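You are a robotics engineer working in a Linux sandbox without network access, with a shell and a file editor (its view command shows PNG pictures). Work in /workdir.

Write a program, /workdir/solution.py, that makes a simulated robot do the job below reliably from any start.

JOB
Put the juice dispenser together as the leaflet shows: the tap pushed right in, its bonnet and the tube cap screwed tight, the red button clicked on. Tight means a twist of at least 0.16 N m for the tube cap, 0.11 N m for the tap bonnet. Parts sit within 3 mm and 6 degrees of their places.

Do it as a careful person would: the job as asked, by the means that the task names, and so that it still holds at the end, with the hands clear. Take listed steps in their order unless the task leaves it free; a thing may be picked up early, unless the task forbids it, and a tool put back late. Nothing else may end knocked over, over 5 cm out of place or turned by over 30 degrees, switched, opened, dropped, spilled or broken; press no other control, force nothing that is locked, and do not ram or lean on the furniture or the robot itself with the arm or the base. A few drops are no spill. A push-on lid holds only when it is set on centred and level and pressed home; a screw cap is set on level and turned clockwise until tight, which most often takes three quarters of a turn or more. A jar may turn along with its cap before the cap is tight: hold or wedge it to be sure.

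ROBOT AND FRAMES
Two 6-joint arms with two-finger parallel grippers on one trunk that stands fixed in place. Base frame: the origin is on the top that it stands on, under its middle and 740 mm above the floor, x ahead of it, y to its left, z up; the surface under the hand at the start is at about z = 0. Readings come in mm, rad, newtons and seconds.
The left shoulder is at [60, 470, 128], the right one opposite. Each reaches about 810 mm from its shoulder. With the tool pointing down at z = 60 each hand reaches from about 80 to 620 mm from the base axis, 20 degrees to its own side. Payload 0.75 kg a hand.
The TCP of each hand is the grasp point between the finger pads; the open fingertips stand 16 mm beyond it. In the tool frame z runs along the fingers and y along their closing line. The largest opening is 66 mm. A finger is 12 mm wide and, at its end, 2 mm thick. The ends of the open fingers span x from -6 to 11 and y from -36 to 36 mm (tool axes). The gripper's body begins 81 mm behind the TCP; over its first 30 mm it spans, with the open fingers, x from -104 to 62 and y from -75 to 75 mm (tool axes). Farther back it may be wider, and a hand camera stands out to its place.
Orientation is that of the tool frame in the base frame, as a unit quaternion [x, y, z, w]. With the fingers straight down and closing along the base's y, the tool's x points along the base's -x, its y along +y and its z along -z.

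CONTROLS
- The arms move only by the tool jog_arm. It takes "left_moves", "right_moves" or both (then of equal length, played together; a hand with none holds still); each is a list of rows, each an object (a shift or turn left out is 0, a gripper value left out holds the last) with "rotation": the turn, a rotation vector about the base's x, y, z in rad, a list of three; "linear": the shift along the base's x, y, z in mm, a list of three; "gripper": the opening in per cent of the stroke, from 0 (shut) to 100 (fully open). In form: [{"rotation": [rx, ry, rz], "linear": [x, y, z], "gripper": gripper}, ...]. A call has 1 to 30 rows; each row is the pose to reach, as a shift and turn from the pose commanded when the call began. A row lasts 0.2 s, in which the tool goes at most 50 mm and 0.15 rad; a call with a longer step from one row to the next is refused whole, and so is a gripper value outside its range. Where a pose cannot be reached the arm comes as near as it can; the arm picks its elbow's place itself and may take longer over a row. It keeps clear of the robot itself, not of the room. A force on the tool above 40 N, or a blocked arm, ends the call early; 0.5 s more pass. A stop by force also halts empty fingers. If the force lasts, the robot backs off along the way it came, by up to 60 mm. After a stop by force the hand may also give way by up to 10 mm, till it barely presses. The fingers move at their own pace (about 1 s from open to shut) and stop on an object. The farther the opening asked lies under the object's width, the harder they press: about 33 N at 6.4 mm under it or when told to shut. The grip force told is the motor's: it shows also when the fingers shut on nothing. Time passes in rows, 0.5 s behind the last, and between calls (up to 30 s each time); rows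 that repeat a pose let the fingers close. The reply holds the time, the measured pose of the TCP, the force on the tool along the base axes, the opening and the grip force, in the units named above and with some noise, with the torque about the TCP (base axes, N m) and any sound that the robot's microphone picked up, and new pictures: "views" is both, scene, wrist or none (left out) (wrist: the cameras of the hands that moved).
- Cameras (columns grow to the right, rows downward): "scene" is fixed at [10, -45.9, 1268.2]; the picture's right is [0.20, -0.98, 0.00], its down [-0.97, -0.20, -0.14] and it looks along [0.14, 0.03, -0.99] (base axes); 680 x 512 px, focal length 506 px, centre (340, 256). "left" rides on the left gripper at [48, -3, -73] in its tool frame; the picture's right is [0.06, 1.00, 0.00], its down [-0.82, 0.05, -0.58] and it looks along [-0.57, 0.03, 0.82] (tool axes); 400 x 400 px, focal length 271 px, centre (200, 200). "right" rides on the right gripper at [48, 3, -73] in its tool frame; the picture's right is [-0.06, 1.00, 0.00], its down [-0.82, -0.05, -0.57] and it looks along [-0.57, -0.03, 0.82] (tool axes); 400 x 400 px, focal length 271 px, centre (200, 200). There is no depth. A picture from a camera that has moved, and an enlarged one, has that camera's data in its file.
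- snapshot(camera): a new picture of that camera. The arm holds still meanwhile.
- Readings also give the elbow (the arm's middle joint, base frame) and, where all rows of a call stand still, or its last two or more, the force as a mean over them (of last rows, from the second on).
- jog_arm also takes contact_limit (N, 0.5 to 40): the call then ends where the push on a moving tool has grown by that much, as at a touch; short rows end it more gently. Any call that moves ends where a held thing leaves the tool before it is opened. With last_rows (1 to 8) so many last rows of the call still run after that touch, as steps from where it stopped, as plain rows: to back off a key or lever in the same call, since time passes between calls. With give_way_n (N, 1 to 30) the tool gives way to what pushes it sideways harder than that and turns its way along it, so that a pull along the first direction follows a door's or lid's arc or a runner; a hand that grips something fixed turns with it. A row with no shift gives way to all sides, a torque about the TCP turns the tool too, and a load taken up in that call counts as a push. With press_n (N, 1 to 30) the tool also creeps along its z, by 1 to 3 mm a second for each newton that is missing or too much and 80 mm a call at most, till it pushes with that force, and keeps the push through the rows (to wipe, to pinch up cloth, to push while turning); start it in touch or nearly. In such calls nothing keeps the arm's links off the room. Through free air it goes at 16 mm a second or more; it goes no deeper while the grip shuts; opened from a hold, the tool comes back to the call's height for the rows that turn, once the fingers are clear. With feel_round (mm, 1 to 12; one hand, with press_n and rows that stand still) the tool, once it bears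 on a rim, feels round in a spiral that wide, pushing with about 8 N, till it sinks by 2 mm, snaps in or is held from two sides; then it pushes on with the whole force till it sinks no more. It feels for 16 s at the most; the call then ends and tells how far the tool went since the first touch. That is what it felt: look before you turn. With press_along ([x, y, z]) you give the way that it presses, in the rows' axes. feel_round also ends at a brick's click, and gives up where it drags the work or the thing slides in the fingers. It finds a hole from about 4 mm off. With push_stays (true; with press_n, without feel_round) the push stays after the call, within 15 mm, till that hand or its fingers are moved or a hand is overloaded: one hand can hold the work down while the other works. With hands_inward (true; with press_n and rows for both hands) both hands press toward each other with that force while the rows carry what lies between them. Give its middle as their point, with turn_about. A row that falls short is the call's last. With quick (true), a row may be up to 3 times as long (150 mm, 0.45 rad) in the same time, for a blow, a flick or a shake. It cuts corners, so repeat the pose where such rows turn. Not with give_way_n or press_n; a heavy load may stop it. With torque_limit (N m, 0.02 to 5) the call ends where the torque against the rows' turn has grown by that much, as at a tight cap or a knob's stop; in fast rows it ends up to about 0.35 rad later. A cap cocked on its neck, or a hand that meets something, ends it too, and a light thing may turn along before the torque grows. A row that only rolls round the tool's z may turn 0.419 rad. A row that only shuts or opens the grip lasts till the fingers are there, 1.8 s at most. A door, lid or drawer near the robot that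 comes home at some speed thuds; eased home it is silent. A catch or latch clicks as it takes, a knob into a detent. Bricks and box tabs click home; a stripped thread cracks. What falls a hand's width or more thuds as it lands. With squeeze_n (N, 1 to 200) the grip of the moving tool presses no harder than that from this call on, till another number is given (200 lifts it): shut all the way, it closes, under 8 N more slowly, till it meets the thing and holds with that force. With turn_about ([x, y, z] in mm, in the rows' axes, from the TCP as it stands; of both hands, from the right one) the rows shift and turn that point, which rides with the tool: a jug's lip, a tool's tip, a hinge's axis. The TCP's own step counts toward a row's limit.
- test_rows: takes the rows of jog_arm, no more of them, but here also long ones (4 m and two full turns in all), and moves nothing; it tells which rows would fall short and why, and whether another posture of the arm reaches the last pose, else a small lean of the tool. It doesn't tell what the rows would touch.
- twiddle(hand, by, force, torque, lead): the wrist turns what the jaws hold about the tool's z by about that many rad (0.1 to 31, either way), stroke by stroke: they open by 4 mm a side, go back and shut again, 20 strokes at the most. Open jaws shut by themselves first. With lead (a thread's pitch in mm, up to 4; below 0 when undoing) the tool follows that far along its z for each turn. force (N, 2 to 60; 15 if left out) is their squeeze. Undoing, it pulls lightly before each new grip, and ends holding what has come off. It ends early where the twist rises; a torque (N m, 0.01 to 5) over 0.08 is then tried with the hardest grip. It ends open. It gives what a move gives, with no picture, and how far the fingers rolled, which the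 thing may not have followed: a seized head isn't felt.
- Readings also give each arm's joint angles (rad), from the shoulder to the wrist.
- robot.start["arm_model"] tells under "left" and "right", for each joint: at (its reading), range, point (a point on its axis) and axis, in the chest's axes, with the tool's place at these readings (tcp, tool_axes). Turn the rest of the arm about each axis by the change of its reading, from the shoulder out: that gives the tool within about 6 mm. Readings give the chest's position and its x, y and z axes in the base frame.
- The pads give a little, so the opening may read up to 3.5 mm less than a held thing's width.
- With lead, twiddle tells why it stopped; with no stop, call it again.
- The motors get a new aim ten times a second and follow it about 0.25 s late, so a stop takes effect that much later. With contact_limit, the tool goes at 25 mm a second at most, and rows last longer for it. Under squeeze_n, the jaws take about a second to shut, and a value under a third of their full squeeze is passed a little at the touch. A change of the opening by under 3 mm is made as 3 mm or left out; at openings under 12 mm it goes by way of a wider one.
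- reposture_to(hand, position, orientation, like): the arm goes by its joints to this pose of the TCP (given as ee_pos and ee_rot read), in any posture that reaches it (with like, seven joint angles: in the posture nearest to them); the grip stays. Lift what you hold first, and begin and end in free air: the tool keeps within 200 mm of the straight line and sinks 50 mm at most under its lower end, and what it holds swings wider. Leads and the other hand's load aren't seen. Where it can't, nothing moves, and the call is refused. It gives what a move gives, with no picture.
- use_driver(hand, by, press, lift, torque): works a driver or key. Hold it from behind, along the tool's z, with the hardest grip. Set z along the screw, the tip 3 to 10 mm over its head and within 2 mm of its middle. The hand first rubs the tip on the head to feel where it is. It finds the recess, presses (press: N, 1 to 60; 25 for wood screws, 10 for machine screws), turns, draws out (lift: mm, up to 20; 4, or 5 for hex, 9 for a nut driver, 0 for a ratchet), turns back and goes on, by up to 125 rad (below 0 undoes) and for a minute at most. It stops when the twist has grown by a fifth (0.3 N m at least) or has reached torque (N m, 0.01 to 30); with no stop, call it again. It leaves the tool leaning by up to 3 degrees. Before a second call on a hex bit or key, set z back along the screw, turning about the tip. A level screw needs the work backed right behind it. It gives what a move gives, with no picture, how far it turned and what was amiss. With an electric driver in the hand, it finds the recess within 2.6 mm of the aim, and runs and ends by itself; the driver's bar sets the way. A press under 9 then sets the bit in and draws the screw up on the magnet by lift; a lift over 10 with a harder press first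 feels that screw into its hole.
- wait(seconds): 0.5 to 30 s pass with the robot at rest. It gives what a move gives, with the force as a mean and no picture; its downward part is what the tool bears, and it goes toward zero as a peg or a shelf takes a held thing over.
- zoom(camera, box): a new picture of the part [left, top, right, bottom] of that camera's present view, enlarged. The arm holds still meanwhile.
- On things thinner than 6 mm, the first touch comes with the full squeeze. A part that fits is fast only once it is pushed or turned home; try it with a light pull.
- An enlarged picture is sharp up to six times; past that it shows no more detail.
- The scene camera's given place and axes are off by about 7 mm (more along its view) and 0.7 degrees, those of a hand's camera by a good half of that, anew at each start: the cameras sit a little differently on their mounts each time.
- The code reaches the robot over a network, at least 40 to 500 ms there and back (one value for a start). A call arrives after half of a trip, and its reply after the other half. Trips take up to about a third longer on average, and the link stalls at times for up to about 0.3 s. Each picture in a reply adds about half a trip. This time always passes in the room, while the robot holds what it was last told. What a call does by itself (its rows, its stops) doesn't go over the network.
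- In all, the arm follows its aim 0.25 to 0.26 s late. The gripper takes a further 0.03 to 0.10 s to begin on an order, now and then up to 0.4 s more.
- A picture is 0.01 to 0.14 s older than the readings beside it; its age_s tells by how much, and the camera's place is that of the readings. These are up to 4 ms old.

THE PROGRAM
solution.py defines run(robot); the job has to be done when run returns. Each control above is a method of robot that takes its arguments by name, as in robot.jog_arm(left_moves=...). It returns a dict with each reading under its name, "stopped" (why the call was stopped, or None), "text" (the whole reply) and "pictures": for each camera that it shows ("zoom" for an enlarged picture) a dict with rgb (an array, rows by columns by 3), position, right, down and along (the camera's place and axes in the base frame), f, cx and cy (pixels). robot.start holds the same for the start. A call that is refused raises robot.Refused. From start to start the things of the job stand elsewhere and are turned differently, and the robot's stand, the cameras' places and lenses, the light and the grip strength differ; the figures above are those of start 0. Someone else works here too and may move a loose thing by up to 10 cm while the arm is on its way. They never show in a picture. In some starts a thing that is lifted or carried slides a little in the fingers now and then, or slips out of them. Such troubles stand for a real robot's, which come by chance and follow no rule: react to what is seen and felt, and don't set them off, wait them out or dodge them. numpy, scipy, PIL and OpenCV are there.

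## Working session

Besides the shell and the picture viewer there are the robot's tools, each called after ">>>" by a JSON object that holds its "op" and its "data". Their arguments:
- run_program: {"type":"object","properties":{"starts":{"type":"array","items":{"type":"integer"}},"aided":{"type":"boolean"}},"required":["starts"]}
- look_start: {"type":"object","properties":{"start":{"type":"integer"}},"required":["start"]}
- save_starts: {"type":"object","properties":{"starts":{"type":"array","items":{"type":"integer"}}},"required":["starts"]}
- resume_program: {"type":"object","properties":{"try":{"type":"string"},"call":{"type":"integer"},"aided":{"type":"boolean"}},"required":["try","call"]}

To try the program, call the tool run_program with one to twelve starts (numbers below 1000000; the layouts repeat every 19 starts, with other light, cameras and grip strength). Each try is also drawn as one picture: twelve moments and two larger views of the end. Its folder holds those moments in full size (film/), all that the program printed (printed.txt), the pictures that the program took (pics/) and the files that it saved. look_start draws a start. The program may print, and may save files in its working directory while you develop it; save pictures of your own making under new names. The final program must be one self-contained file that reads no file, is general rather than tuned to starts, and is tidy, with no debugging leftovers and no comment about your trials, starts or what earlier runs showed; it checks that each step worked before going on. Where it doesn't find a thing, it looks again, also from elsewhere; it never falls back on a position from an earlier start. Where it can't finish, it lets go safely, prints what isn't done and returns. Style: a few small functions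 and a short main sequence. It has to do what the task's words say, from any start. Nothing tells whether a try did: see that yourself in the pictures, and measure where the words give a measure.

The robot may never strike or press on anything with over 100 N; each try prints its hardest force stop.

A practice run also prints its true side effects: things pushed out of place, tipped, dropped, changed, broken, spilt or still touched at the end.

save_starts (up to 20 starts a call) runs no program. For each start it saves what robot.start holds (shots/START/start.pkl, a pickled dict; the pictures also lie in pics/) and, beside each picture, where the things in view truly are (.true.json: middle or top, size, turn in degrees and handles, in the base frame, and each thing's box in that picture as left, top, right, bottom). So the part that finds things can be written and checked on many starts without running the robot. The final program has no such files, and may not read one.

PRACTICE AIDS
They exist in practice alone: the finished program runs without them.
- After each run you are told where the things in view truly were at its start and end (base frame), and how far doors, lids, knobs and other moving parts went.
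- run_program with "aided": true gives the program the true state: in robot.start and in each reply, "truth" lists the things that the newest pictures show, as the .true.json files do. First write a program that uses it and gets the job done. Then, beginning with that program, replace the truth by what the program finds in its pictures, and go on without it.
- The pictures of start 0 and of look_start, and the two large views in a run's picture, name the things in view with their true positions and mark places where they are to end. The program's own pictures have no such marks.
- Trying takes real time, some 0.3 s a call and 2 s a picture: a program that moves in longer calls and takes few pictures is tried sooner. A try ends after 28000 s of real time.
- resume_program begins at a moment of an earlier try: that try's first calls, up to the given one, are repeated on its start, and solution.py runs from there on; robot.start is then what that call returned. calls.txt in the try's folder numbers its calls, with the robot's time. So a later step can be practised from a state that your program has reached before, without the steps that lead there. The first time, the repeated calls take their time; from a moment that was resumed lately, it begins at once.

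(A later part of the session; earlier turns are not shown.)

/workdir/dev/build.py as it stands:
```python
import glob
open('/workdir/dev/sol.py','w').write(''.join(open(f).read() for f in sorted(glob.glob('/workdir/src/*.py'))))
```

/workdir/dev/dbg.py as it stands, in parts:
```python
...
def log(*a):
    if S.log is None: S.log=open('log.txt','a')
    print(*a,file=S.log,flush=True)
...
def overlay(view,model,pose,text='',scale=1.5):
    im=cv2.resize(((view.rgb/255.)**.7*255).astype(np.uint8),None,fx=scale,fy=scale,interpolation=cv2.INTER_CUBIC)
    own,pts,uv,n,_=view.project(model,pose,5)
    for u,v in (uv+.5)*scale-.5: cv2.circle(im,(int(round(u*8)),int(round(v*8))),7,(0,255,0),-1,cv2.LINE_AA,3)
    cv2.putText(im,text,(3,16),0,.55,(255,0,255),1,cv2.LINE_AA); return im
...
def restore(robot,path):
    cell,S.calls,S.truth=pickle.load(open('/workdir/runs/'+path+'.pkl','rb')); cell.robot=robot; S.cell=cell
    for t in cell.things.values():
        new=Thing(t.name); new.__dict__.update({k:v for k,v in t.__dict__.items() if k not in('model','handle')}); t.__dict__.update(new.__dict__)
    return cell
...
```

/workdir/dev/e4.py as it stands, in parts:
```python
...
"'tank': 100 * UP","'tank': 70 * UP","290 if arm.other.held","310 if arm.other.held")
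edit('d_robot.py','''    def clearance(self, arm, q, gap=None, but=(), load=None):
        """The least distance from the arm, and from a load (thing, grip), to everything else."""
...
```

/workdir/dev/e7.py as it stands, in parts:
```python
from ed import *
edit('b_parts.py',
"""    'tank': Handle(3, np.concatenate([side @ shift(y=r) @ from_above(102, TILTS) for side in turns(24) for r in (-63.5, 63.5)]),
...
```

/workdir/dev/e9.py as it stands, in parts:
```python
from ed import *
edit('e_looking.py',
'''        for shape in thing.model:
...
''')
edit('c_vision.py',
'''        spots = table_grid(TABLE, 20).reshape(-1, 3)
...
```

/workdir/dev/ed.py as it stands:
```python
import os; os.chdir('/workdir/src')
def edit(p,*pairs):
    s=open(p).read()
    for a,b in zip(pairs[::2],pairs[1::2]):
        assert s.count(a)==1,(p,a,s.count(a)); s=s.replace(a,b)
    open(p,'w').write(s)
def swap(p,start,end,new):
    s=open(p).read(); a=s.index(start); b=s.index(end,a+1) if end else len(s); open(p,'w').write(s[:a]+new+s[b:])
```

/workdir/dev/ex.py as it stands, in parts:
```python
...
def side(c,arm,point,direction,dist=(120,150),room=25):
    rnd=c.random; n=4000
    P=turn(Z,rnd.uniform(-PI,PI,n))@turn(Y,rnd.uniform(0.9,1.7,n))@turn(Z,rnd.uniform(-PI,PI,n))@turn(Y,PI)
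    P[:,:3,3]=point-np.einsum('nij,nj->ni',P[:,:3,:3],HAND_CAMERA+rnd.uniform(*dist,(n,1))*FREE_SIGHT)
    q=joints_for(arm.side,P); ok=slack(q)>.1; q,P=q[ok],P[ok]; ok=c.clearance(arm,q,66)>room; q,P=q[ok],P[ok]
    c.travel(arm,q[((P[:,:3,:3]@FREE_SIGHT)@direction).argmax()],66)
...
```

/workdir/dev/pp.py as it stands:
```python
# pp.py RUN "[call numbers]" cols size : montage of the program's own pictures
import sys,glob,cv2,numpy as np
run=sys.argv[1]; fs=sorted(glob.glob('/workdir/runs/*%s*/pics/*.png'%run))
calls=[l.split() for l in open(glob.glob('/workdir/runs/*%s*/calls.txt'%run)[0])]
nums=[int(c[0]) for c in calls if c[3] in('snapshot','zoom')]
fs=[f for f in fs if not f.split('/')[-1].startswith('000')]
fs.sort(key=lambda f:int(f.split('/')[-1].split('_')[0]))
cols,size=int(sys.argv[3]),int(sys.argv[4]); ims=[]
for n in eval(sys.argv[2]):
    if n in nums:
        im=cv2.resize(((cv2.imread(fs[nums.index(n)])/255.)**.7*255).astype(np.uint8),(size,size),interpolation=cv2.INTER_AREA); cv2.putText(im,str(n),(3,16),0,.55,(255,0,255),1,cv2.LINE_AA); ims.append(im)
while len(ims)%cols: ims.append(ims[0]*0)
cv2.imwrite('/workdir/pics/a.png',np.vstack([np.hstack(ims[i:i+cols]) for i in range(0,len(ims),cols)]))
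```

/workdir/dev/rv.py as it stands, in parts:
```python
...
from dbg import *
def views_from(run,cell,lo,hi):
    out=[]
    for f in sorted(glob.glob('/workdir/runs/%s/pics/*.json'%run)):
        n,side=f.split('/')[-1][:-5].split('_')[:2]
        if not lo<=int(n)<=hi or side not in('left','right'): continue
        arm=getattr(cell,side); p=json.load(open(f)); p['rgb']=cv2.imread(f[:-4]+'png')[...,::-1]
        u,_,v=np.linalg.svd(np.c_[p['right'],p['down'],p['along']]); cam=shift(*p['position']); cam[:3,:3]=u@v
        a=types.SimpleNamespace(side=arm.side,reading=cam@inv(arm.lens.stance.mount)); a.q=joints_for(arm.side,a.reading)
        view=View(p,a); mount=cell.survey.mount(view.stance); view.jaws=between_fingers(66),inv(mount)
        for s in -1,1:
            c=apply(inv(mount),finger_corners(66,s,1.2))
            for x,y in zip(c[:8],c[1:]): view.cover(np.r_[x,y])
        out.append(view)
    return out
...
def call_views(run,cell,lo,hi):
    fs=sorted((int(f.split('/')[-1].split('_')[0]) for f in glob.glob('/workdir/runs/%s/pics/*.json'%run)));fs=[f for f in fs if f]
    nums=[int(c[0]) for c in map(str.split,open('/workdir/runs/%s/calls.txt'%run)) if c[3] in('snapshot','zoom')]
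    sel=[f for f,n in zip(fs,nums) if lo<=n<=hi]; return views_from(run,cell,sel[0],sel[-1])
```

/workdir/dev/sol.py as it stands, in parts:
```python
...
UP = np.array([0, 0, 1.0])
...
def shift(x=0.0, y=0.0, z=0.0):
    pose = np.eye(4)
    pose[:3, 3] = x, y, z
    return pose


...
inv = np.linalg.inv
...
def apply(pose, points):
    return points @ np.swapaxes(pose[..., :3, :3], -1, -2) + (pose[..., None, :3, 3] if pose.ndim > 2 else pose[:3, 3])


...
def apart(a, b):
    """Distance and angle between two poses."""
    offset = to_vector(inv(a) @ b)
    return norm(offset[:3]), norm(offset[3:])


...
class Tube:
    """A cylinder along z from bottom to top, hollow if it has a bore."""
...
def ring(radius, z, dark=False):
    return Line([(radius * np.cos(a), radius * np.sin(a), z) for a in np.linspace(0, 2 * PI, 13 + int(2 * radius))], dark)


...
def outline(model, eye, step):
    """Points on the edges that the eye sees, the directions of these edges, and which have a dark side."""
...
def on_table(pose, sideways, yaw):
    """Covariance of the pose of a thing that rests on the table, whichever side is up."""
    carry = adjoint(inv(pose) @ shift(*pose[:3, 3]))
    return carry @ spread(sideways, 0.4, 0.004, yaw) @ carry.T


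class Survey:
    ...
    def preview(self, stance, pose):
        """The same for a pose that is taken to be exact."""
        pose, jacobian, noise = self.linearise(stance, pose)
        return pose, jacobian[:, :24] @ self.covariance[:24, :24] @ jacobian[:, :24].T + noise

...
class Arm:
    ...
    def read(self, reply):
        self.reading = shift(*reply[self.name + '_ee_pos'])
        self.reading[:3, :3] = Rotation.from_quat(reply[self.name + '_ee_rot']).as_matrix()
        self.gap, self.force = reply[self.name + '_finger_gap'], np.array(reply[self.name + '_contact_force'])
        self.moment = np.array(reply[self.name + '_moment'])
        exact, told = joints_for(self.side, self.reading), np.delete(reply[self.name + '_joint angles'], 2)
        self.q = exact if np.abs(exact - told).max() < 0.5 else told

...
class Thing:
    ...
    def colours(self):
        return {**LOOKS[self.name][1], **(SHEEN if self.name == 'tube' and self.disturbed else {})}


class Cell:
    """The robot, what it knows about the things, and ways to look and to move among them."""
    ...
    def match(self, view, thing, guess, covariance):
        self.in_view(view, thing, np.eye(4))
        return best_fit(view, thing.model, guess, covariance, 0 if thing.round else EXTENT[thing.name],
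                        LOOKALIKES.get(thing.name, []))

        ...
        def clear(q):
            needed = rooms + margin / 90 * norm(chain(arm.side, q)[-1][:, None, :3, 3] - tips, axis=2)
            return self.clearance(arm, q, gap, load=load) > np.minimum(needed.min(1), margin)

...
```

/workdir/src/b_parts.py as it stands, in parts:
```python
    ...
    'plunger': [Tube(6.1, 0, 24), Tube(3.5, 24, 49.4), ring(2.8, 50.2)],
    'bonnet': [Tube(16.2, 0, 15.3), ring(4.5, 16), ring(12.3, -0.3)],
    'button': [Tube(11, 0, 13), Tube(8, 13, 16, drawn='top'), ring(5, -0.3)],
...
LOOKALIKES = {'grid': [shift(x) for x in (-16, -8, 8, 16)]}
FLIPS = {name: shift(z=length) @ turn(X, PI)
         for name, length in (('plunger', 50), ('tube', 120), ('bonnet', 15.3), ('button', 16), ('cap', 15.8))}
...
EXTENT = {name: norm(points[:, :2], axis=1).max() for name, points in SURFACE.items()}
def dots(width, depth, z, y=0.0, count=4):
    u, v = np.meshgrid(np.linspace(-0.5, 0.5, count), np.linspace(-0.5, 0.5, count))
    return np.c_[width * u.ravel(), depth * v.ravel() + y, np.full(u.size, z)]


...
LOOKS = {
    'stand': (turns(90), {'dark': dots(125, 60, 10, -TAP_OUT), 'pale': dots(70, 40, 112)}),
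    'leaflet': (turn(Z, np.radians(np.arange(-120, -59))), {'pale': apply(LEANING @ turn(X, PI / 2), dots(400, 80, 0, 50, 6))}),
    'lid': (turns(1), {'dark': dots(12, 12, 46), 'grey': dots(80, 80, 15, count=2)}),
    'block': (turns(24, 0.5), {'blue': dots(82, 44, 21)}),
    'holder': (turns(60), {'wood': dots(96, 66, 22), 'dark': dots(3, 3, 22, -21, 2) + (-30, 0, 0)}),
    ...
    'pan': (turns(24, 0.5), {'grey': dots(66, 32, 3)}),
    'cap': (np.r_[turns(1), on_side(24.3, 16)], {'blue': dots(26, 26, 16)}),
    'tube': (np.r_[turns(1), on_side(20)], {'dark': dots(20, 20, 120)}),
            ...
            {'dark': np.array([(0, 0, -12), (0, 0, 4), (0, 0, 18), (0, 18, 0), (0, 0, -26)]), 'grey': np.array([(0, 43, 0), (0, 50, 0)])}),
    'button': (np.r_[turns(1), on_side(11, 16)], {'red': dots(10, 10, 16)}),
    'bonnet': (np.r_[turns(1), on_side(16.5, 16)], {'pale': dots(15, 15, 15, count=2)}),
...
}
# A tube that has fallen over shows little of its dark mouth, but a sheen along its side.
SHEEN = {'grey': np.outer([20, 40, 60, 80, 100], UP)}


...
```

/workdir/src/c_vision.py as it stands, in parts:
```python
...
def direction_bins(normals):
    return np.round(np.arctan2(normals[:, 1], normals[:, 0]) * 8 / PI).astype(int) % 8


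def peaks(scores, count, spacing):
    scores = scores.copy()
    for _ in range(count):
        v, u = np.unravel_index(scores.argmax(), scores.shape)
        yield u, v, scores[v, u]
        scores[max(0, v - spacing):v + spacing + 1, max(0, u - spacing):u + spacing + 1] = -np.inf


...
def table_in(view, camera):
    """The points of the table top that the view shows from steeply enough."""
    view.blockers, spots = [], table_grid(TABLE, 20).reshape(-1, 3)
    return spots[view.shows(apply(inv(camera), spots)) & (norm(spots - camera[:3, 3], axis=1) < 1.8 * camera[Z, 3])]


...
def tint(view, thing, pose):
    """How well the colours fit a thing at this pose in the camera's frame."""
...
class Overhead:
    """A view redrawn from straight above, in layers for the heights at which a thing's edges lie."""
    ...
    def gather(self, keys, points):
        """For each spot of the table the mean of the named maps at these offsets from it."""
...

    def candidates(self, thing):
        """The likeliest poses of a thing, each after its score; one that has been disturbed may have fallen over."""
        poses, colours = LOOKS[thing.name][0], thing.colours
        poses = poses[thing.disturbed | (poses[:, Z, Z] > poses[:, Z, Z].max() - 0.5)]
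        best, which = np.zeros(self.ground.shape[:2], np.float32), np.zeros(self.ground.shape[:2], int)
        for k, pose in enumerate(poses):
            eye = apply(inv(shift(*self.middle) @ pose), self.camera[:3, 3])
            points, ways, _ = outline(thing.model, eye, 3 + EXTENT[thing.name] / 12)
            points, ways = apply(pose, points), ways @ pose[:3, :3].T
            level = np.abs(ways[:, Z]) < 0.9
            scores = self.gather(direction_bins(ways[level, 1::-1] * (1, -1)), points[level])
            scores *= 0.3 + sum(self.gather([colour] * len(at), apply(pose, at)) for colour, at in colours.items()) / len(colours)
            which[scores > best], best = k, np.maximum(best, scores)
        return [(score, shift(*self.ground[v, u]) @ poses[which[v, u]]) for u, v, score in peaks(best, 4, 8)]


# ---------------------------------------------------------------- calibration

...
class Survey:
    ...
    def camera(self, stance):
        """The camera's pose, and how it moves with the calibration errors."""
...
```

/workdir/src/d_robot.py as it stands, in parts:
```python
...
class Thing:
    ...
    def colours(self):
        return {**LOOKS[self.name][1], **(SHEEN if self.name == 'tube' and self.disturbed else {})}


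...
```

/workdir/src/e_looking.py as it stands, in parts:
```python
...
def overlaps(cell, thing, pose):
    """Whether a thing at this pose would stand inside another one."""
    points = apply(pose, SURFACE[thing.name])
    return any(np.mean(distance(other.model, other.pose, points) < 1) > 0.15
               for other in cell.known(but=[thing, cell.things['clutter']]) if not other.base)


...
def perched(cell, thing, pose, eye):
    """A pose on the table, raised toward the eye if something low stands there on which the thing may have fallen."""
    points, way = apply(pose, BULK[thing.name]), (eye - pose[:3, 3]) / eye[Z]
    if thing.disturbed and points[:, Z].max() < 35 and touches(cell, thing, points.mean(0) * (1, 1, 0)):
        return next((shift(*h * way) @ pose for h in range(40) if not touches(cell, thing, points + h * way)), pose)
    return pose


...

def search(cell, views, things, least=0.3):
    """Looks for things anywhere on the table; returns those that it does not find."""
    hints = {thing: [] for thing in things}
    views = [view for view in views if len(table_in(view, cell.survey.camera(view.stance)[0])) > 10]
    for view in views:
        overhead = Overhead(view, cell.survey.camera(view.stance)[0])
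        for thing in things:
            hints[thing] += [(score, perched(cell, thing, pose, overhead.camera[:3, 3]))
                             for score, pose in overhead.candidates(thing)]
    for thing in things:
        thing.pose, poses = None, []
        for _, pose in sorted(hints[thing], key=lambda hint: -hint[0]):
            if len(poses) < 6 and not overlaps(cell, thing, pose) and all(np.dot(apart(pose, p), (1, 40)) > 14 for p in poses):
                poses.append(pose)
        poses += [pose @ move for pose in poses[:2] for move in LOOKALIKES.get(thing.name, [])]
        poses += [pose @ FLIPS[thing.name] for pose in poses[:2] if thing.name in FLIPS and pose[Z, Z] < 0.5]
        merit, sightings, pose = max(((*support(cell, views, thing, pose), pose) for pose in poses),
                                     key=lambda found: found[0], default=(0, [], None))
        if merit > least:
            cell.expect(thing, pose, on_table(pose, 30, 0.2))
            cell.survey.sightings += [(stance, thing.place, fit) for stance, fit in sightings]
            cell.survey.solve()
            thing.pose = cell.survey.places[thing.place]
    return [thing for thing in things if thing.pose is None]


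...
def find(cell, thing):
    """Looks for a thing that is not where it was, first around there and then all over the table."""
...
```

```bash
cd /workdir/dev; ./fl 107_start326 | tail -n +48 | head -14; for s in 327 329; do echo "#### $s"; ./fl 107_start$s | grep -v "^ \[0" | tail -n 46; done; grep -n "tell_ends" ../runs/107_start32[5679]/log.txt
```

```text
DROPPING bonnet
 !! #220 STOP: None | heard: thud
 TRUTH bonnet [159.0, -263.0, 8.0] yaw 135.0 tilt 180 [0.0, 16.0] 
-> find bonnet #245 t647
 search bonnet MISSING
 search bonnet [155.8 -261.8 -0.1] yaw -0 err [-3.2 1.2 -0.1]
 ENDS [0. 0. 10.] [0.3, 0.32, 0.37, 0.35, 0.46, 0.46]
 TRUTH bonnet [159.0, -263.0, 8.0] yaw 135.0 tilt 180 [0.0, 16.0] 
-> pick right bonnet #304 t798
 fit 49 rest ok r bonnet score 0.38 n 80 sur 1.1 moved [4.1 5.5 0. -0. -0. 0. ]
 fit 50 rest ok r bonnet score 0.33 n 83 sur 0.4 moved [-1.3 -1.6 0.1 0. -0. 0. ]
 fit 51 held ok r bonnet score 0.47 n 107 sur 0.6 moved [0.3 0. -7.6 -1.6 1.3 -0. ]
 [0.31, 0.38, 0.37, 0.47, 0.4, 0.25]
 TRUTH bonnet [159.0, -263.0, 48.0] yaw 136.0 tilt 180 [40.0, 56.0] 
#### 327
 fit 35 rest FAIL r button score 0.25 n 63 sur 0.2 moved [0.6 1.2 0. -0. -0. 0. ]
XXXX pick raised: the button is not where it was ['pick', 'seize', 'spot']
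-> confirm button #270 t707
 fit 41 rest FAIL r button score 0.27 n 93 sur 1.0 moved [-1.9 3. 0.2 1.2 1.5 -0. ]
 fit 42 rest FAIL r button score 0.32 n 93 sur 0.4 moved [0.9 1.1 0.1 -0.5 -0.7 -0. ]
 fit 43 rest FAIL r button score 0.29 n 90 sur 1.0 moved [0.7 1.2 -0.3 2.7 -1.5 0. ]
-< confirm False
-> find button #279 t739
 search button MISSING
 search button [18.5 -151.9 0.2] yaw 0 err [0.5 0.1 -2.8]
 ENDS [0. -0. 10.] [0.29, 0.27, 0.36, 0.26, 0.29, 0.24]
 TRUTH button [18.0, -152.0, 11.0] yaw 11.0 tilt 90 [-3.0, 24.0] 
-> pick right button #337 t881
 fit 47 rest FAIL r button score 0.23 n 63 sur 0.4 moved [-0.1 2.5 -0. 0. 0. 0. ]
XXXX pick raised: the button is not where it was ['pick', 'seize', 'spot']
-> confirm button #359 t934
 fit 53 rest FAIL r button score 0.24 n 93 sur 0.4 moved [0.5 -0.3 -0.2 0.6 -1. -0. ]
 fit 54 rest ok r button score 0.42 n 99 sur 1.1 moved [-0.1 2.5 0.3 -2.1 -2.1 0. ]
 fit 55 rest FAIL r button score 0.32 n 94 sur 1.2 moved [1.1 -2. 0.8 -0. -0.1 -0. ]
-< confirm False
-> find button #367 t960
 search button MISSING
 search button [19. -152. 0.1] yaw 0 err [1. -0. -2.9]
 ENDS [0. -0. 10.] [0.27, 0.25, 0.26, 0.24, 0.27, 0.28]
 TRUTH button [18.0, -152.0, 11.0] yaw 11.0 tilt 90 [-3.0, 24.0] 
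-> pick right button #425 t1106
 fit 59 rest FAIL r button score 0.24 n 63 sur 0.2 moved [1. 0.8 0. 0. -0. -0. ]
XXXX pick raised: the button is not where it was ['pick', 'seize', 'spot']
-> confirm button #451 t1179
 fit 65 rest FAIL r button score 0.25 n 103 sur 1.7 moved [4.4 2.6 -3.2 0.4 -1.7 -0. ]
 fit 66 rest FAIL r button score 0.27 n 89 sur 0.6 moved [0.6 0.9 -0. 1.8 -0.3 0. ]
 fit 67 rest FAIL r button score 0.31 n 98 sur 0.6 moved [0.5 1.1 0.8 1.4 -0.6 -0. ]
-< confirm False
-> find button #459 t1206
 search button MISSING
 search button [17.6 -144. 10.9] yaw -70 err [-0.4 8. 7.9]
 ENDS [3.3 -9.4 0. ] [0.5, 0.44, 0.6, 0.51, 0.59, 0.48]
 TRUTH button [18.0, -152.0, 11.0] yaw 11.0 tilt 90 [-3.0, 24.0] 
-> pick right button #515 t1330
 fit 71 rest ok r button score 0.56 n 38 sur 1.3 moved [0.6 0.1 2.2 4.9 -6.1 -0. ]
 fit 72 rest ok r button score 0.56 n 107 sur 0.6 moved [0. -0.5 -0.3 0.3 -0.5 -0. ]
 !! #523 STOP: None | right hand out of reach, approached as far as the arm can: row 1 (row 1: joint 6 at its end (1 is at the sho
XXXX pick raised: the right hand does not get down to the button ['pick', 'seize']
XXXX recover raised: x ['recover']
XXXX recover raised: x ['recover']
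> let_go #523 t1347
#### 329
-< confirm False
-> move plunger #387 t1104
--> pick left plunger #387 t1104
 fit 63 rest ok l plunger score 0.41 n 76 sur 1.1 moved [-3.2 -0.6 4. 0.7 -4.1 -0. ]
 fit 64 rest ok l plunger score 0.33 n 91 sur 0.2 moved [-0.8 -0.2 0.5 -0.1 0.4 -0. ]
XXXX pick raised: the plunger is not properly in the hand ['pick', 'check_hold']
-> confirm plunger #417 t1205
 fit 70 rest ok l plunger score 0.39 n 102 sur 0.4 moved [-1.7 0.8 0.8 -1.9 -1.9 -0. ]
 fit 71 rest FAIL l plunger score 0.26 n 65 sur 2.7 moved [-0.3 -6.1 -2.5 4.2 0.4 -0. ]
 fit 72 rest ok l plunger score 0.34 n 100 sur 2.5 moved [-1.5 -1.5 -2.7 3.8 0.7 -0.1]
-> move plunger #437 t1274
--> pick left plunger #437 t1274
 fit 76 rest ok l plunger score 0.47 n 29 sur 1.0 moved [-0.4 0.1 6.1 0.2 -1.2 0. ]
 fit 77 rest ok l plunger score 0.34 n 80 sur 1.0 moved [-0.2 -0.1 -4.1 0.8 -4.8 0.2]
 fit 78 held ok l plunger score 0.34 n 91 sur 3.1 moved [1.9 2.6 0.1 1.4 -0. -0.2]
--> put_down left #446 t1317
 fit 79 held ok l plunger score 0.31 n 93 sur 0.8 moved [0.4 0.6 0. 0.4 0. -0.1]
 fit 80 rest ok l plunger score 0.36 n 31 sur 1.0 moved [-5.7 -0.6 -0.2 0. -0. -0. ]
 TRUTH plunger [103.0, -20.0, 6.0] yaw -86.0 tilt 90 [-2.0, 15.0] 
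-> pick right plunger #463 t1352
 fit 81 rest ok r plunger score 0.37 n 44 sur 4.1 moved [-20.8 -13.5 0.1 0. -0. 0. ]
 fit 82 rest FAIL r plunger score 0.28 n 65 sur 0.5 moved [-1.4 2.4 0. 0. -0. -0. ]
XXXX pick raised: the plunger is not where it was ['pick', 'seize', 'spot']
-> confirm plunger #492 t1423
 fit 88 rest FAIL r plunger score 0.25 n 94 sur 1.3 moved [-0.5 3. -1. 1.8 3.1 0. ]
 fit 89 rest FAIL r plunger score 0.21 n 92 sur 2.6 moved [8.5 3. -2.9 0.9 3.9 -0. ]
 fit 90 rest FAIL r plunger score 0.21 n 107 sur 2.3 moved [-4.1 -7.4 -1.9 -0.6 2.3 0. ]
-< confirm False
-> find plunger #500 t1450
--> find holder #500 t1450
 search holder [219.2 -265.8 -0.2] yaw -90 err [7.2 -1.8 -0.2]
 fit 91 rest FAIL r plunger score 0.31 n 65 sur 1.1 moved [0.8 3.1 -0.1 -0.1 0.4 -0. ]
 fit 92 rest FAIL r plunger score 0.18 n 81 sur 2.8 moved [-0.2 -8.5 -0.7 0.5 -0. 0. ]
 fit 93 rest FAIL r plunger score 0.23 n 82 sur 2.4 moved [-6.6 -2.6 -0.6 0.5 -0.3 -0. ]
 search plunger [104.7 -78.6 6.1] yaw 20 err [1.7 -58.6 25.1]
 ENDS [9.4 3.4 0. ] [0.45, 0.47, 0.38, 0.29, 0.37, 0.46]
 TRUTH plunger [103.0, -20.0, 6.0] yaw -86.0 tilt 90 [-2.0, 15.0] 
-> pick right plunger #551 t1630
 fit 97 rest ok r plunger score 0.40 n 81 sur 1.1 moved [-0.6 -1. 0.9 -6.4 3.7 0. ]
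 fit 98 rest ok r plunger score 0.44 n 99 sur 0.8 moved [1.2 2. -4.3 0.4 -0.3 0. ]
 !! #559 STOP: stopped in row 1 (right hand): the force on the tool passed its limit at 49 N (the readings are from after the stop
XXXX pick raised: stopped in row 1 (right hand): the force on the tool passed its limit at 49 N (the readings are from after the s
XXXX recover raised: x ['recover']
XXXX recover raised: x ['recover']
XXXX recover raised: x ['recover']
> let_go #559 t1644
../runs/107_start325/log.txt:266:-> tell_ends bonnet #136 t349 real 410
../runs/107_start325/log.txt:542:-> tell_ends bonnet #275 t730 real 724
../runs/107_start326/log.txt:228:-> tell_ends button #115 t338 real 397
../runs/107_start326/log.txt:553:-> tell_ends bonnet #283 t726 real 767
../runs/107_start327/log.txt:267:-> tell_ends button #137 t343 real 405
../runs/107_start327/log.txt:435:-> tell_ends button #224 t562 real 579
../runs/107_start327/log.txt:609:-> tell_ends button #317 t810 real 778
../runs/107_start327/log.txt:777:-> tell_ends button #404 t1032 real 955
../runs/107_start327/log.txt:949:-> tell_ends button #495 t1269 real 1130
../runs/107_start329/log.txt:242:-> tell_ends cap #118 t366 real 416
../runs/107_start329/log.txt:437:-> tell_ends plunger #215 t623 real 625
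../runs/107_start329/log.txt:701:-> tell_ends plunger #359 t1011 real 938
../runs/107_start329/log.txt:1041:-> tell_ends plunger #530 t1558 real 1408
```

```bash
cd /workdir; for a in "326 284 296" "327 138 149" "329 216 228" "329 531 543"; do set -- $a; python3 dev/pp.py 107_start$1 "range($2,$3)" 3 300; cp pics/a.png pics/t_$1_$2.png; done; python3 dev/pp.py 107_start325 "range(137,148)" 3 300; cp pics/a.png pics/t_325.png;  python3 dev/pp.py 107_start324 "range(132,143)" 3 300; python3 -c "
import cv2,numpy as np
L=[cv2.imread('pics/'+f)[:300] for f in 't_326_284.png t_327_138.png t_329_216.png t_329_531.png t_325.png a.png'.split()]
cv2.imwrite('pics/b.png',np.vstack([np.hstack(L[i:i+2]) for i in (0,2,4)]))"; dev/fl 107_start329 | grep -n "search\|ENDS\|TRUTH" | head -20
```

```text
3: TRUTH cap [30.0, -164.0, 8.0] yaw 104.0 tilt 0 [0.0, 16.0] 
5: search cap [36.4 -167.4 0.1] yaw -0 err [6.4 -3.4 0.1]
6: ENDS [-0. -0. 10.] [0.53, 0.4, 0.45, 0.34, 0.43, 0.31]
7: TRUTH cap [30.0, -164.0, 8.0] yaw 104.0 tilt 0 [0.0, 16.0] 
13: TRUTH cap [31.0, -165.0, 48.0] yaw 104.0 tilt 1 [40.0, 56.0] 
19: TRUTH cap [112.0, -299.0, 8.0] yaw 103.0 tilt 0 [0.0, 16.0] 
27: TRUTH plunger [103.0, -20.0, 6.0] yaw -86.0 tilt 90 [-2.0, 15.0] 
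30: search holder [219.4 -265. -0. ] yaw -90 err [7.4 -1. -0. ]
34: search plunger [105.2 -50. 28.1] yaw 1 err [2.2 -30. 47.1]
35: ENDS [-10. -0.3 -0. ] [0.27, 0.49, 0.04, 0.04, 0.14, 0.14]
36: TRUTH plunger [103.0, -20.0, 6.0] yaw -86.0 tilt 90 [-2.0, 15.0] 
52: search holder MISSING
53: search holder [219.5 -266.1 -0.2] yaw -90 err [7.5 -2.1 -0.2]
57: search plunger MISSING
58: search plunger [232.5 182. 28. ] yaw 30 err [129.5 202. 47. ]
59: ENDS [8.8 4.8 0. ] [0.35, 0.32, 0.19, 0.26, 0.32, 0.3]
60: TRUTH plunger [103.0, -20.0, 6.0] yaw -86.0 tilt 90 [-2.0, 15.0] 
85: TRUTH plunger [103.0, -20.0, 6.0] yaw -86.0 tilt 90 [-2.0, 15.0] 
97: search holder [219.2 -265.8 -0.2] yaw -90 err [7.2 -1.8 -0.2]
101: search plunger [104.7 -78.6 6.1] yaw 20 err [1.7 -58.6 25.1]
```

View /workdir/pics/b.png

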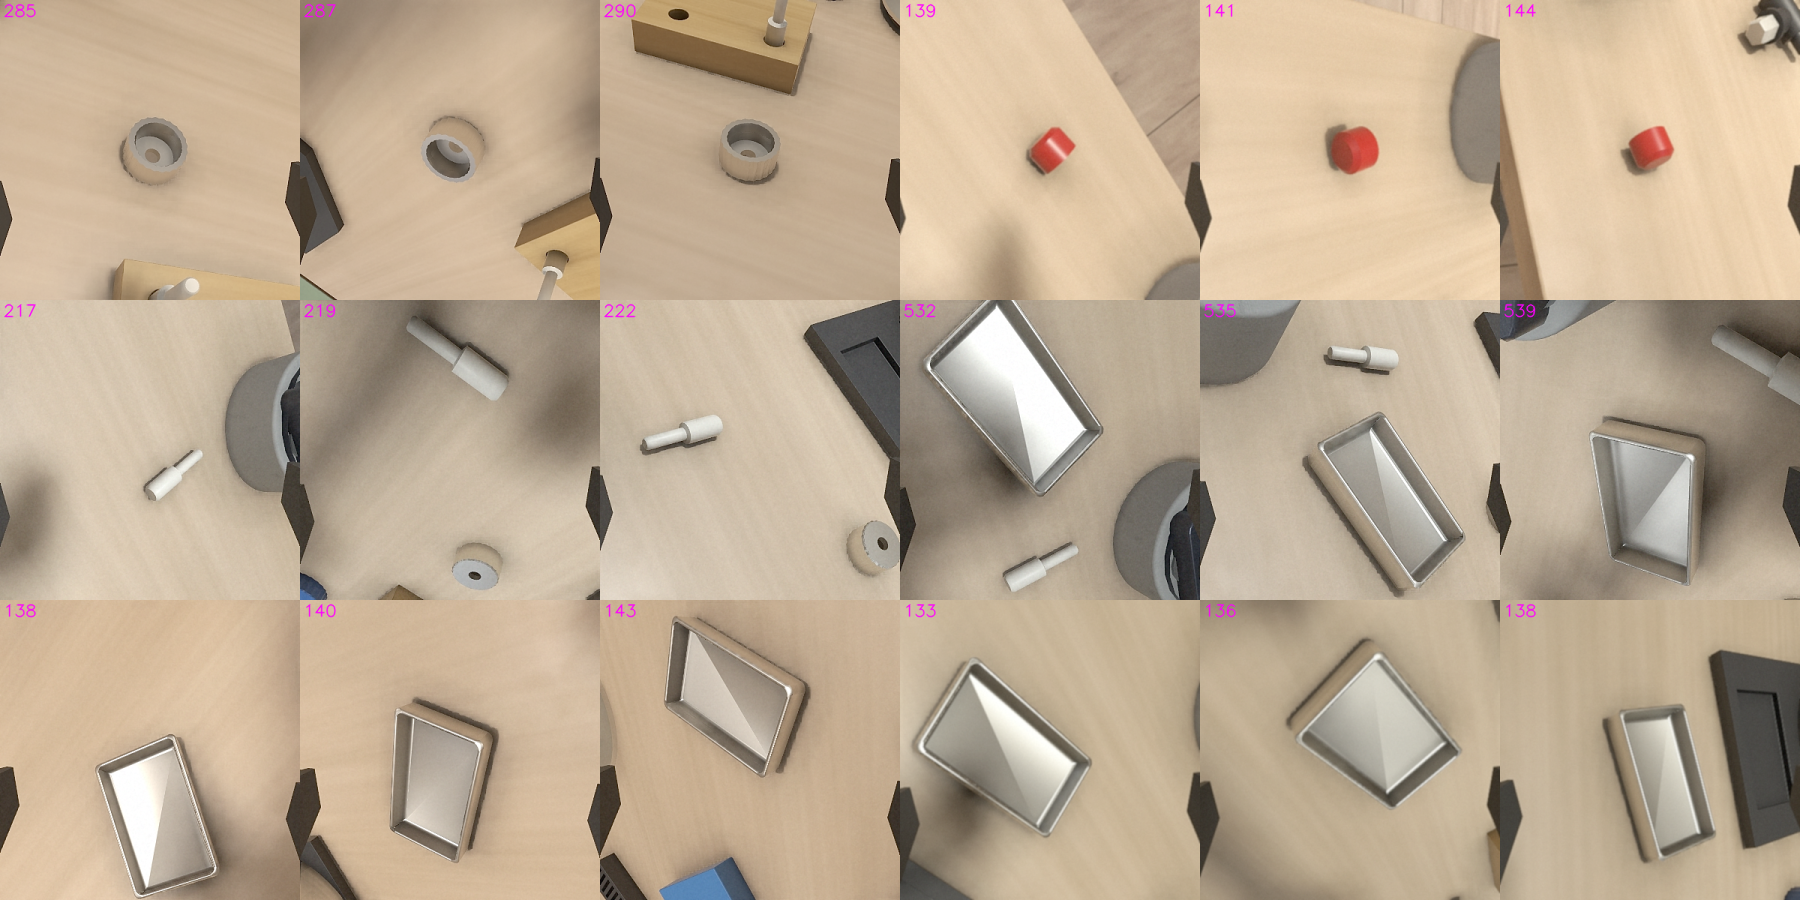

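```bash
cd /workdir/dev; export PYTHONPATH=.:$PYTHONPATH; cat > t_b.py <<'E'
from rv import *
cell=restore(None,'107_start326/ck1'); views=call_views('107_start326',cell,284,291); t=cell.things['bonnet']
pose=shift(155.8,-261.8,0)@FLIPS['bonnet']
def test(model,pose,show=False):
    t.model=model; r=[]; ims=[]
    for v in views:
        g,d=cell.survey.preview(v.stance,pose); f=cell.match(v,t,g,d+on_table(pose,2,.05)); r.append(f.score); ims.append(overlay(v,model,f.pose,'',4)[600:1000,600:1000])
    if show: cv2.imwrite('../pics/a.png',np.hstack(ims)[...,::-1])
    return np.round(r,2).tolist()
for b in 12,12.5,13,13.5,14:
    m=[Tube(16.2,0,15.3,b,drawn='sides'),Tube(16.2,12.3,15.3,drawn='top'),ring(16.25,0),ring(b,-.1),ring(4.5,16),ring(4,12)]
    print(b,test([Tube(16.2,0,15.3),ring(4.5,16),ring(b,-.3)],pose),test(m,pose,b==13),test(m+[ring(b-.2,12)],pose),test(m,pose@FLIPS['bonnet']))
E
python3 t_b.py
```

```text
12 [] [] [] []
12.5 [] [] [] []Traceback (most recent call last):
  File "/workdir/dev/t_b.py", line 12, in <module>
    print(b,test([Tube(16.2,0,15.3),ring(4.5,16),ring(b,-.3)],pose),test(m,pose,b==13),test(m+[ring(b-.2,12)],pose),test(m,pose@FLIPS['bonnet']))
                                                                    ~~~~^^^^^^^^^^^^^^
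  File "/workdir/dev/t_b.py", line 8, in test
    if show: cv2.imwrite('../pics/a.png',np.hstack(ims)[...,::-1])
                                         ~~~~~~~~~^^^^^
    return _nx.concatenate(arrs, 1, dtype=dtype, casting=casting)
           ~~~~~~~~~~~~~~~^^^^^^^^^^^^^^^^^^^^^^^^^^^^^^^^^^^^^^^
ValueError: need at least one array to concatenate
```

```bash
cd /workdir/dev; export PYTHONPATH=.:$PYTHONPATH; python3 - <<'E'
s=open('rv.py').read()
s=s.replace("def views_from(run,cell,lo,hi):","def views_from(run,cell,lo,hi,sides={}):").replace("        if not lo<=int(n)<=hi or side","        side=sides.get(int(n),side)\n        if not lo<=int(n)<=hi or side")
s=s.replace("return views_from(run,cell,sel[0],sel[-1])","import re; z={int(a):b for a,b in re.findall(r'#(\\d+) zoom (\\w+)',open('/workdir/runs/%s/log.txt'%run).read())}\n    return views_from(run,cell,sel[0],sel[-1],{f:z[n] for f,n in zip(fs,nums) if n in z})")
open('rv.py','w').write(s)
E
python3 t_b.py
```

```text
12 [0.32, 0.33, 0.43] [0.38, 0.34, 0.43] [0.38, 0.37, 0.45] [0.3, 0.36, 0.45]
12.5 [0.35, 0.37, 0.49] [0.38, 0.37, 0.47] [0.4, 0.41, 0.5] [0.3, 0.36, 0.45]
13 [0.39, 0.49, 0.58] [0.4, 0.49, 0.59] [0.42, 0.5, 0.56] [0.3, 0.36, 0.45]
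13.5 [0.44, 0.54, 0.56] [0.44, 0.54, 0.57] [0.42, 0.51, 0.54] [0.3, 0.36, 0.45]
14 [0.39, 0.42, 0.45] [0.41, 0.42, 0.43] [0.4, 0.41, 0.43] [0.3, 0.36, 0.45]
```

```bash
cd /workdir/dev; export PYTHONPATH=.:$PYTHONPATH; python3 - <<'E'
from ed import *
edit('b_parts.py',"ring(12.3, -0.3)","ring(13.3, -0.3)")
swap('c_vision.py','    def candidates(','# ---------------------------------------------------------------- calibration','''    def candidates(self, thing, poses):
        """The likeliest places of a thing that rests in one of these ways, each after its score."""
        best, which = np.zeros(self.ground.shape[:2], np.float32), np.zeros(self.ground.shape[:2], int)
        for k, pose in enumerate(poses):
            eye = apply(inv(shift(*self.middle) @ pose), self.camera[:3, 3])
            points, ways, _ = outline(thing.model, eye, 3 + EXTENT[thing.name] / 12)
            points, ways = apply(pose, points), ways @ pose[:3, :3].T
            level = np.abs(ways[:, Z]) < 0.9
            scores = self.gather(direction_bins(ways[level, 1::-1] * (1, -1)), points[level])
            scores *= 0.3 + np.mean([self.gather([colour] * len(at), apply(pose, at)) for colour, at in thing.colours.items()], 0)
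            which[scores > best], best = k, np.maximum(best, scores)
        return [(score, shift(*self.ground[v, u]) @ poses[which[v, u]]) for u, v, score in peaks(best, 4, 8)]


''')
swap('e_looking.py','def search(','        merit, sightings, pose = max(','''def attitudes(thing):
    """The poses in which a thing may rest, sorted by which side is down; one that has been disturbed may have fallen over."""
    poses = LOOKS[thing.name][0]
    groups = np.split(poses, np.flatnonzero(np.abs(np.diff(poses[:, Z, 3])) > 1) + 1)
    return groups if thing.disturbed else groups[:1]


def shortlist(cell, thing, hints):
    """The best of the hinted poses that are free and differ, and those that look like them."""
    poses = []
    for _, pose in sorted(hints, key=lambda hint: -hint[0]):
        if len(poses) < 6 and not overlaps(cell, thing, pose) and all(np.dot(apart(pose, p), (1, 40)) > 14 for p in poses):
            poses.append(pose)
    moves = [FLIPS[thing.name]] if thing.name in FLIPS and thing.disturbed else LOOKALIKES.get(thing.name, [])
    return poses + [pose @ move for pose in poses[:2] for move in moves]


def search(cell, views, things, least=0.3):
    """Looks for things anywhere on the table; returns those that it does not find."""
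    hints = {thing: [[] for _ in attitudes(thing)] for thing in things}
    views = [view for view in views if len(table_in(view, cell.survey.camera(view.stance)[0])) > 10]
    for view in views:
        overhead = Overhead(view, cell.survey.camera(view.stance)[0])
        for thing in things:
            for group, poses in zip(hints[thing], attitudes(thing)):
                group += [(score, perched(cell, thing, pose, overhead.camera[:3, 3]))
                          for score, pose in overhead.candidates(thing, poses)]
    for thing in things:
        thing.pose = None
        poses = [pose for group in hints[thing] for pose in shortlist(cell, thing, group)]
''')
E
cd /workdir/dev; python3 build.py; cat > t_s.py <<'E'
from rv import *
import resource,re
sp=sol.support; R=[]
mt=Cell.match; SC=[]
def match(c,v,t,*a):
    f=mt(c,v,t,*a); SC.append((f.score,tint(v,t,f.pose))); return f
Cell.match=match
def sup(c,v,th,pose):
    SC.clear(); r=sp(c,v,th,pose); R.append((r[0],apply(pose,FLIPS[th.name][:3,3]/2),pose[:3,Z]*10,np.mean(SC,0) if SC else (0,0),len(SC))); return r
sol.support=sup
for d in sorted(glob.glob('/workdir/runs/107_*')):
    run=d.split('/')[-1]; L=open(d+'/log.txt').read()
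    for m in list(re.finditer(r'> tell_ends (\w+) #(\d+)',L)):
        name=m[1]; cell=restore(None,run+'/ck0'); zs=re.findall(r'#(\d+) zoom',L[m.end():])[:3]; tr=re.search(r'TRUTH \w+ (.*tilt \d+)',L[m.end():])[1]
        views=call_views(run,cell,int(zs[0]),int(zs[2])); t=cell.things[name]; t.disturbed=True; R.clear(); t0=time.time()
        search(cell,views,[t],.3); R.sort(key=lambda r:-r[0]); print(run,name,m[2],tr,'%.0fs'%(time.time()-t0))
        for r in R[:2]: print('      %.2f'%r[0],r[1],r[2],'score %.2f tint %.2f'%tuple(r[3]),r[4])
E
python3 t_s.py
```

```text
107_start324 bonnet 131 [50.0, -254.0, 8.0] yaw 60.0 tilt 180 8s
      0.56 [185.9 -80.3  18.3] [-9.4 -3.4  0. ] score 0.36 tint 0.76 3
      0.53 [181.9 -62.5  18.3] [-9.4 -3.4  0. ] score 0.36 tint 0.76 3
107_start324 bonnet 237 [50.0, -254.0, 8.0] yaw 60.0 tilt 180 8s
      0.52 [187.1 -77.7  19.2] [-9.4 -3.4  0. ] score 0.34 tint 0.82 3
      0.50 [192.2 -85.3  31.4] [-9.4 -3.4  0. ] score 0.33 tint 0.67 3
107_start324 bonnet 440 [50.0, -254.0, 8.0] yaw 60.0 tilt 180 7s
      0.52 [ 198.1 -150.3   16.5] [-3.4  9.4  0. ] score 0.37 tint 0.57 3
      0.44 [ 218.3 -139.9   16.5] [-9.4 -3.4  0. ] score 0.32 tint 0.50 3
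107_start325 bonnet 136 [339.0, -186.0, 171.0] yaw 176.0 tilt 13 7s
      0.51 [210.7 288.3  18.4] [-5.  -8.7  0. ] score 0.35 tint 0.80 3
      0.46 [240.5 238.3  18.4] [-8.7  5.   0. ] score 0.34 tint 0.63 3
107_start325 bonnet 275 [339.0, -186.0, 171.0] yaw 176.0 tilt 13 6s
      0.60 [ 368.  -234.     7.7] [  0.  -0. -10.] score 0.53 tint 0.50 3
      0.35 [ 368.  -234.     7.7] [ 0.  0. 10.] score 0.34 tint 0.43 3
107_start326 button 115 [186.0, -260.0, 8.0] yaw 98.0 tilt 180 6s
      0.95 [ 182. -256.    8.] [  0.  -0. -10.] score 0.86 tint 0.99 3
      0.67 [ 182. -256.    8.] [ 0.  0. 10.] score 0.59 tint 1.00 3
107_start326 bonnet 283 [159.0, -263.0, 8.0] yaw 135.0 tilt 180 7s
      0.26 [ 156.  -256.     7.7] [  0.  -0. -10.] score 0.53 tint 0.11 3
      0.17 [ 156.  -256.     7.7] [ 0.  0. 10.] score 0.38 tint 0.08 3
107_start327 button 137 [18.0, -152.0, 11.0] yaw 11.0 tilt 90 6s
      0.36 [  18. -154.   11.] [ 3.4 -9.4 -0. ] score 0.46 tint 0.52 3
      0.36 [  18. -154.   11.] [-3.4  9.4  0. ] score 0.37 tint 0.75 3
107_start327 button 224 [18.0, -152.0, 11.0] yaw 11.0 tilt 90 6s
      0.38 [  18. -154.   11.] [ 3.4 -9.4 -0. ] score 0.46 tint 0.53 3
      0.30 [  18. -154.   11.] [-3.4  9.4  0. ] score 0.37 tint 0.54 3
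107_start327 button 317 [18.0, -152.0, 11.0] yaw 11.0 tilt 90 6s
      0.37 [  22. -152.   11.] [-1.7  9.8  0. ] score 0.41 tint 0.73 3
      0.37 [  22. -152.   11.] [ 1.7 -9.8 -0. ] score 0.50 tint 0.48 3
107_start327 button 404 [18.0, -152.0, 11.0] yaw 11.0 tilt 90 6s
      0.54 [  18. -152.   11.] [ 1.7 -9.8  0. ] score 0.59 tint 0.73 3
      0.48 [  18. -154.   11.] [ 3.4 -9.4 -0. ] score 0.56 tint 0.64 3
107_start327 button 495 [18.0, -152.0, 11.0] yaw 11.0 tilt 90 6s
      0.40 [  14. -152.   11.] [ 3.4 -9.4  0. ] score 0.51 tint 0.43 3
      0.38 [  14. -152.   11.] [-3.4  9.4 -0. ] score 0.41 tint 0.68 3
107_start328 cap 118 [75.0, -100.0, 8.0] yaw -168.0 tilt 0 7s
      0.64 [  72.  -102.     7.9] [ 0.  0. 10.] score 0.58 tint 1.00 3
      0.46 [  72.  -102.     7.9] [  0.  -0. -10.] score 0.42 tint 0.97 3
107_start328 button 199 [58.0, -352.0, 8.0] yaw -28.0 tilt 180 6s
      0.80 [  54. -354.    8.] [  0.  -0. -10.] score 0.72 tint 1.00 3
      0.62 [  54. -354.    8.] [ 0.  0. 10.] score 0.54 tint 1.00 3
107_start329 cap 118 [30.0, -164.0, 8.0] yaw 104.0 tilt 0 8s
      0.51 [  36.  -166.     7.9] [ 0.  0. 10.] score 0.45 tint 1.00 3
      0.41 [  36.  -166.     7.9] [  0.  -0. -10.] score 0.37 tint 0.99 3
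107_start329 plunger 215 [103.0, -20.0, 6.0] yaw -86.0 tilt 90 9s
      0.99 [108.  -20.    6.1] [-10.   0.   0.] score 0.72 tint 1.00 3
      0.47 [108.  -20.    6.1] [10.  0. -0.] score 0.41 tint 0.75 3
107_start329 plunger 359 [103.0, -20.0, 6.0] yaw -86.0 tilt 90 7s
      0.43 [192.5 230.5  20.7] [-9.4 -3.4  0. ] score 0.39 tint 0.58 3
      0.42 [179.8 232.8  18.7] [9.4 3.4 0. ] score 0.41 tint 0.53 3
107_start329 plunger 530 [103.0, -20.0, 6.0] yaw -86.0 tilt 90 10s
      0.91 [108.  -22.    6.1] [-9.8 -1.7  0. ] score 0.70 tint 0.82 3
      0.46 [108.  -22.    6.1] [ 9.8  1.7 -0. ] score 0.43 tint 0.51 3
```

```bash
cd /workdir/dev; export PYTHONPATH=.:$PYTHONPATH; python3 - <<'E'
from ed import *
edit('b_parts.py',"{'blue': dots(26, 26, 16)}","{'blue': dots(26, 26, 12)}","{'red': dots(10, 10, 16)}","{'red': dots(10, 10, 10)}",
"""# A tube that has fallen over shows little of its dark mouth, but a sheen along its side.
SHEEN = {'grey': np.outer([20, 40, 60, 80, 100], UP)}
""","""# Where steel parts that have fallen over show a sheen.
SHEEN = {'tube': {'grey': np.outer([20, 40, 60, 80, 100], UP)}, 'bonnet': {'grey': np.r_[dots(21, 21, 0, count=2), dots(6, 6, 8, count=2)]}}
""")
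edit('d_robot.py',"**(SHEEN if self.name == 'tube' and self.disturbed else {})","**(SHEEN.get(self.name, {}) if self.disturbed else {})")
E
cd /workdir/dev; python3 build.py; sed -i "s/search(cell,views,\[t\],.3); R.sort/search(cell,views,[t],.1); tight=[round(cell.match(v,t,*cell.survey.predict(v.stance,t.place)).score,2) for v in views]; R.sort/; s/'%.0fs'%(time.time()-t0))/tight,touches(cell,t,apply(t.pose,BULK[name])-3*UP))/; s/R\[:2\]/R[:1]/" t_s.py; python3 t_s.py; for p in cap tube bonnet button plunger; do echo $p $(grep -h "rest ok . $p" ../runs/10[23]_*/log.txt | awk '{print $8}' | sort -n | awk '{a[NR]=$1} END{print NR,a[int(NR*.02)+1],a[int(NR*.1)+1],a[int(NR*.5)]}'); done
```

```text
107_start324 bonnet 131 [50.0, -254.0, 8.0] yaw 60.0 tilt 180 [0.32, 0.48, 0.11] True
      0.56 [185.9 -82.2  18.3] [-9.4 -3.4  0. ] score 0.36 tint 0.78 3
107_start324 bonnet 237 [50.0, -254.0, 8.0] yaw 60.0 tilt 180 [0.5, 0.19, 0.16] True
      0.52 [190.4 -91.1  28.4] [-8.7 -5.   0. ] score 0.36 tint 0.61 3
107_start324 bonnet 440 [50.0, -254.0, 8.0] yaw 60.0 tilt 180 [0.38, 0.18, 0.33] False
      0.42 [ 186.2 -162.3   16.5] [-5.   8.7  0. ] score 0.32 tint 0.60 3
107_start325 bonnet 136 [339.0, -186.0, 171.0] yaw 176.0 tilt 13 [0.57, 0.17, 0.19] True
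      0.43 [240.5 242.3  18.4] [-8.7  5.   0. ] score 0.34 tint 0.47 3
107_start325 bonnet 275 [339.0, -186.0, 171.0] yaw 176.0 tilt 13 [0.6, 0.47, 0.51] False
      0.67 [ 366.  -234.     7.7] [  0.  -0. -10.] score 0.54 tint 0.67 3
107_start326 button 115 [186.0, -260.0, 8.0] yaw 98.0 tilt 180 [0.86, 0.88, 0.87] False
      0.95 [ 182. -256.    8.] [  0.  -0. -10.] score 0.86 tint 1.00 3
107_start326 bonnet 283 [159.0, -263.0, 8.0] yaw 135.0 tilt 180 [0.42, 0.56, 0.59] False
      0.44 [ 160.  -262.     7.7] [  0.  -0. -10.] score 0.52 tint 0.44 3
107_start327 button 137 [18.0, -152.0, 11.0] yaw 11.0 tilt 90 [0.46, 0.47, 0.55] False
      0.48 [  16. -154.   11.] [ 3.4 -9.4 -0. ] score 0.44 tint 0.94 3
107_start327 button 224 [18.0, -152.0, 11.0] yaw 11.0 tilt 90 [0.46, 0.52, 0.54] False
      0.52 [  18. -152.   11.] [ 3.4 -9.4 -0. ] score 0.47 tint 0.95 3
107_start327 button 317 [18.0, -152.0, 11.0] yaw 11.0 tilt 90 [0.46, 0.47, 0.5] False
      0.48 [  18. -152.   11.] [ 3.4 -9.4 -0. ] score 0.45 tint 0.96 3
107_start327 button 404 [18.0, -152.0, 11.0] yaw 11.0 tilt 90 [0.65, 0.61, 0.55] False
      0.63 [  18. -152.   11.] [ 1.7 -9.8  0. ] score 0.59 tint 0.96 3
107_start327 button 495 [18.0, -152.0, 11.0] yaw 11.0 tilt 90 [0.5, 0.51, 0.59] False
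      0.57 [  24. -150.   11.] [ 1.7 -9.8 -0. ] score 0.54 tint 0.90 3
107_start328 cap 118 [75.0, -100.0, 8.0] yaw -168.0 tilt 0 [0.59, 0.6, 0.56] False
      0.64 [  72.  -102.     7.9] [ 0.  0. 10.] score 0.58 tint 1.00 3
107_start328 button 199 [58.0, -352.0, 8.0] yaw -28.0 tilt 180 [0.73, 0.66, 0.77] False
      0.80 [  54. -354.    8.] [  0.  -0. -10.] score 0.72 tint 1.00 3
107_start329 cap 118 [30.0, -164.0, 8.0] yaw 104.0 tilt 0 [0.56, 0.44, 0.45] False
      0.51 [  36.  -166.     7.9] [ 0.  0. 10.] score 0.45 tint 1.00 3
107_start329 plunger 215 [103.0, -20.0, 6.0] yaw -86.0 tilt 90 [0.72, 0.75, 0.7] False
      0.99 [108.  -20.    6.1] [-10.   0.   0.] score 0.72 tint 1.00 3
107_start329 plunger 359 [103.0, -20.0, 6.0] yaw -86.0 tilt 90 [0.4, 0.31, 0.38] True
      0.43 [192.5 230.5  20.7] [-9.4 -3.4  0. ] score 0.39 tint 0.58 3
107_start329 plunger 530 [103.0, -20.0, 6.0] yaw -86.0 tilt 90 [0.8, 0.7, 0.63] False
      0.91 [108.  -22.    6.1] [-9.8 -1.7  0. ] score 0.70 tint 0.82 3
cap 90 0.50 0.55 0.63
tube 228 0.42 0.50 0.69
bonnet 116 0.38 0.43 0.55
button 61 0.54 0.60 0.68
plunger 129 0.46 0.51 0.61
```

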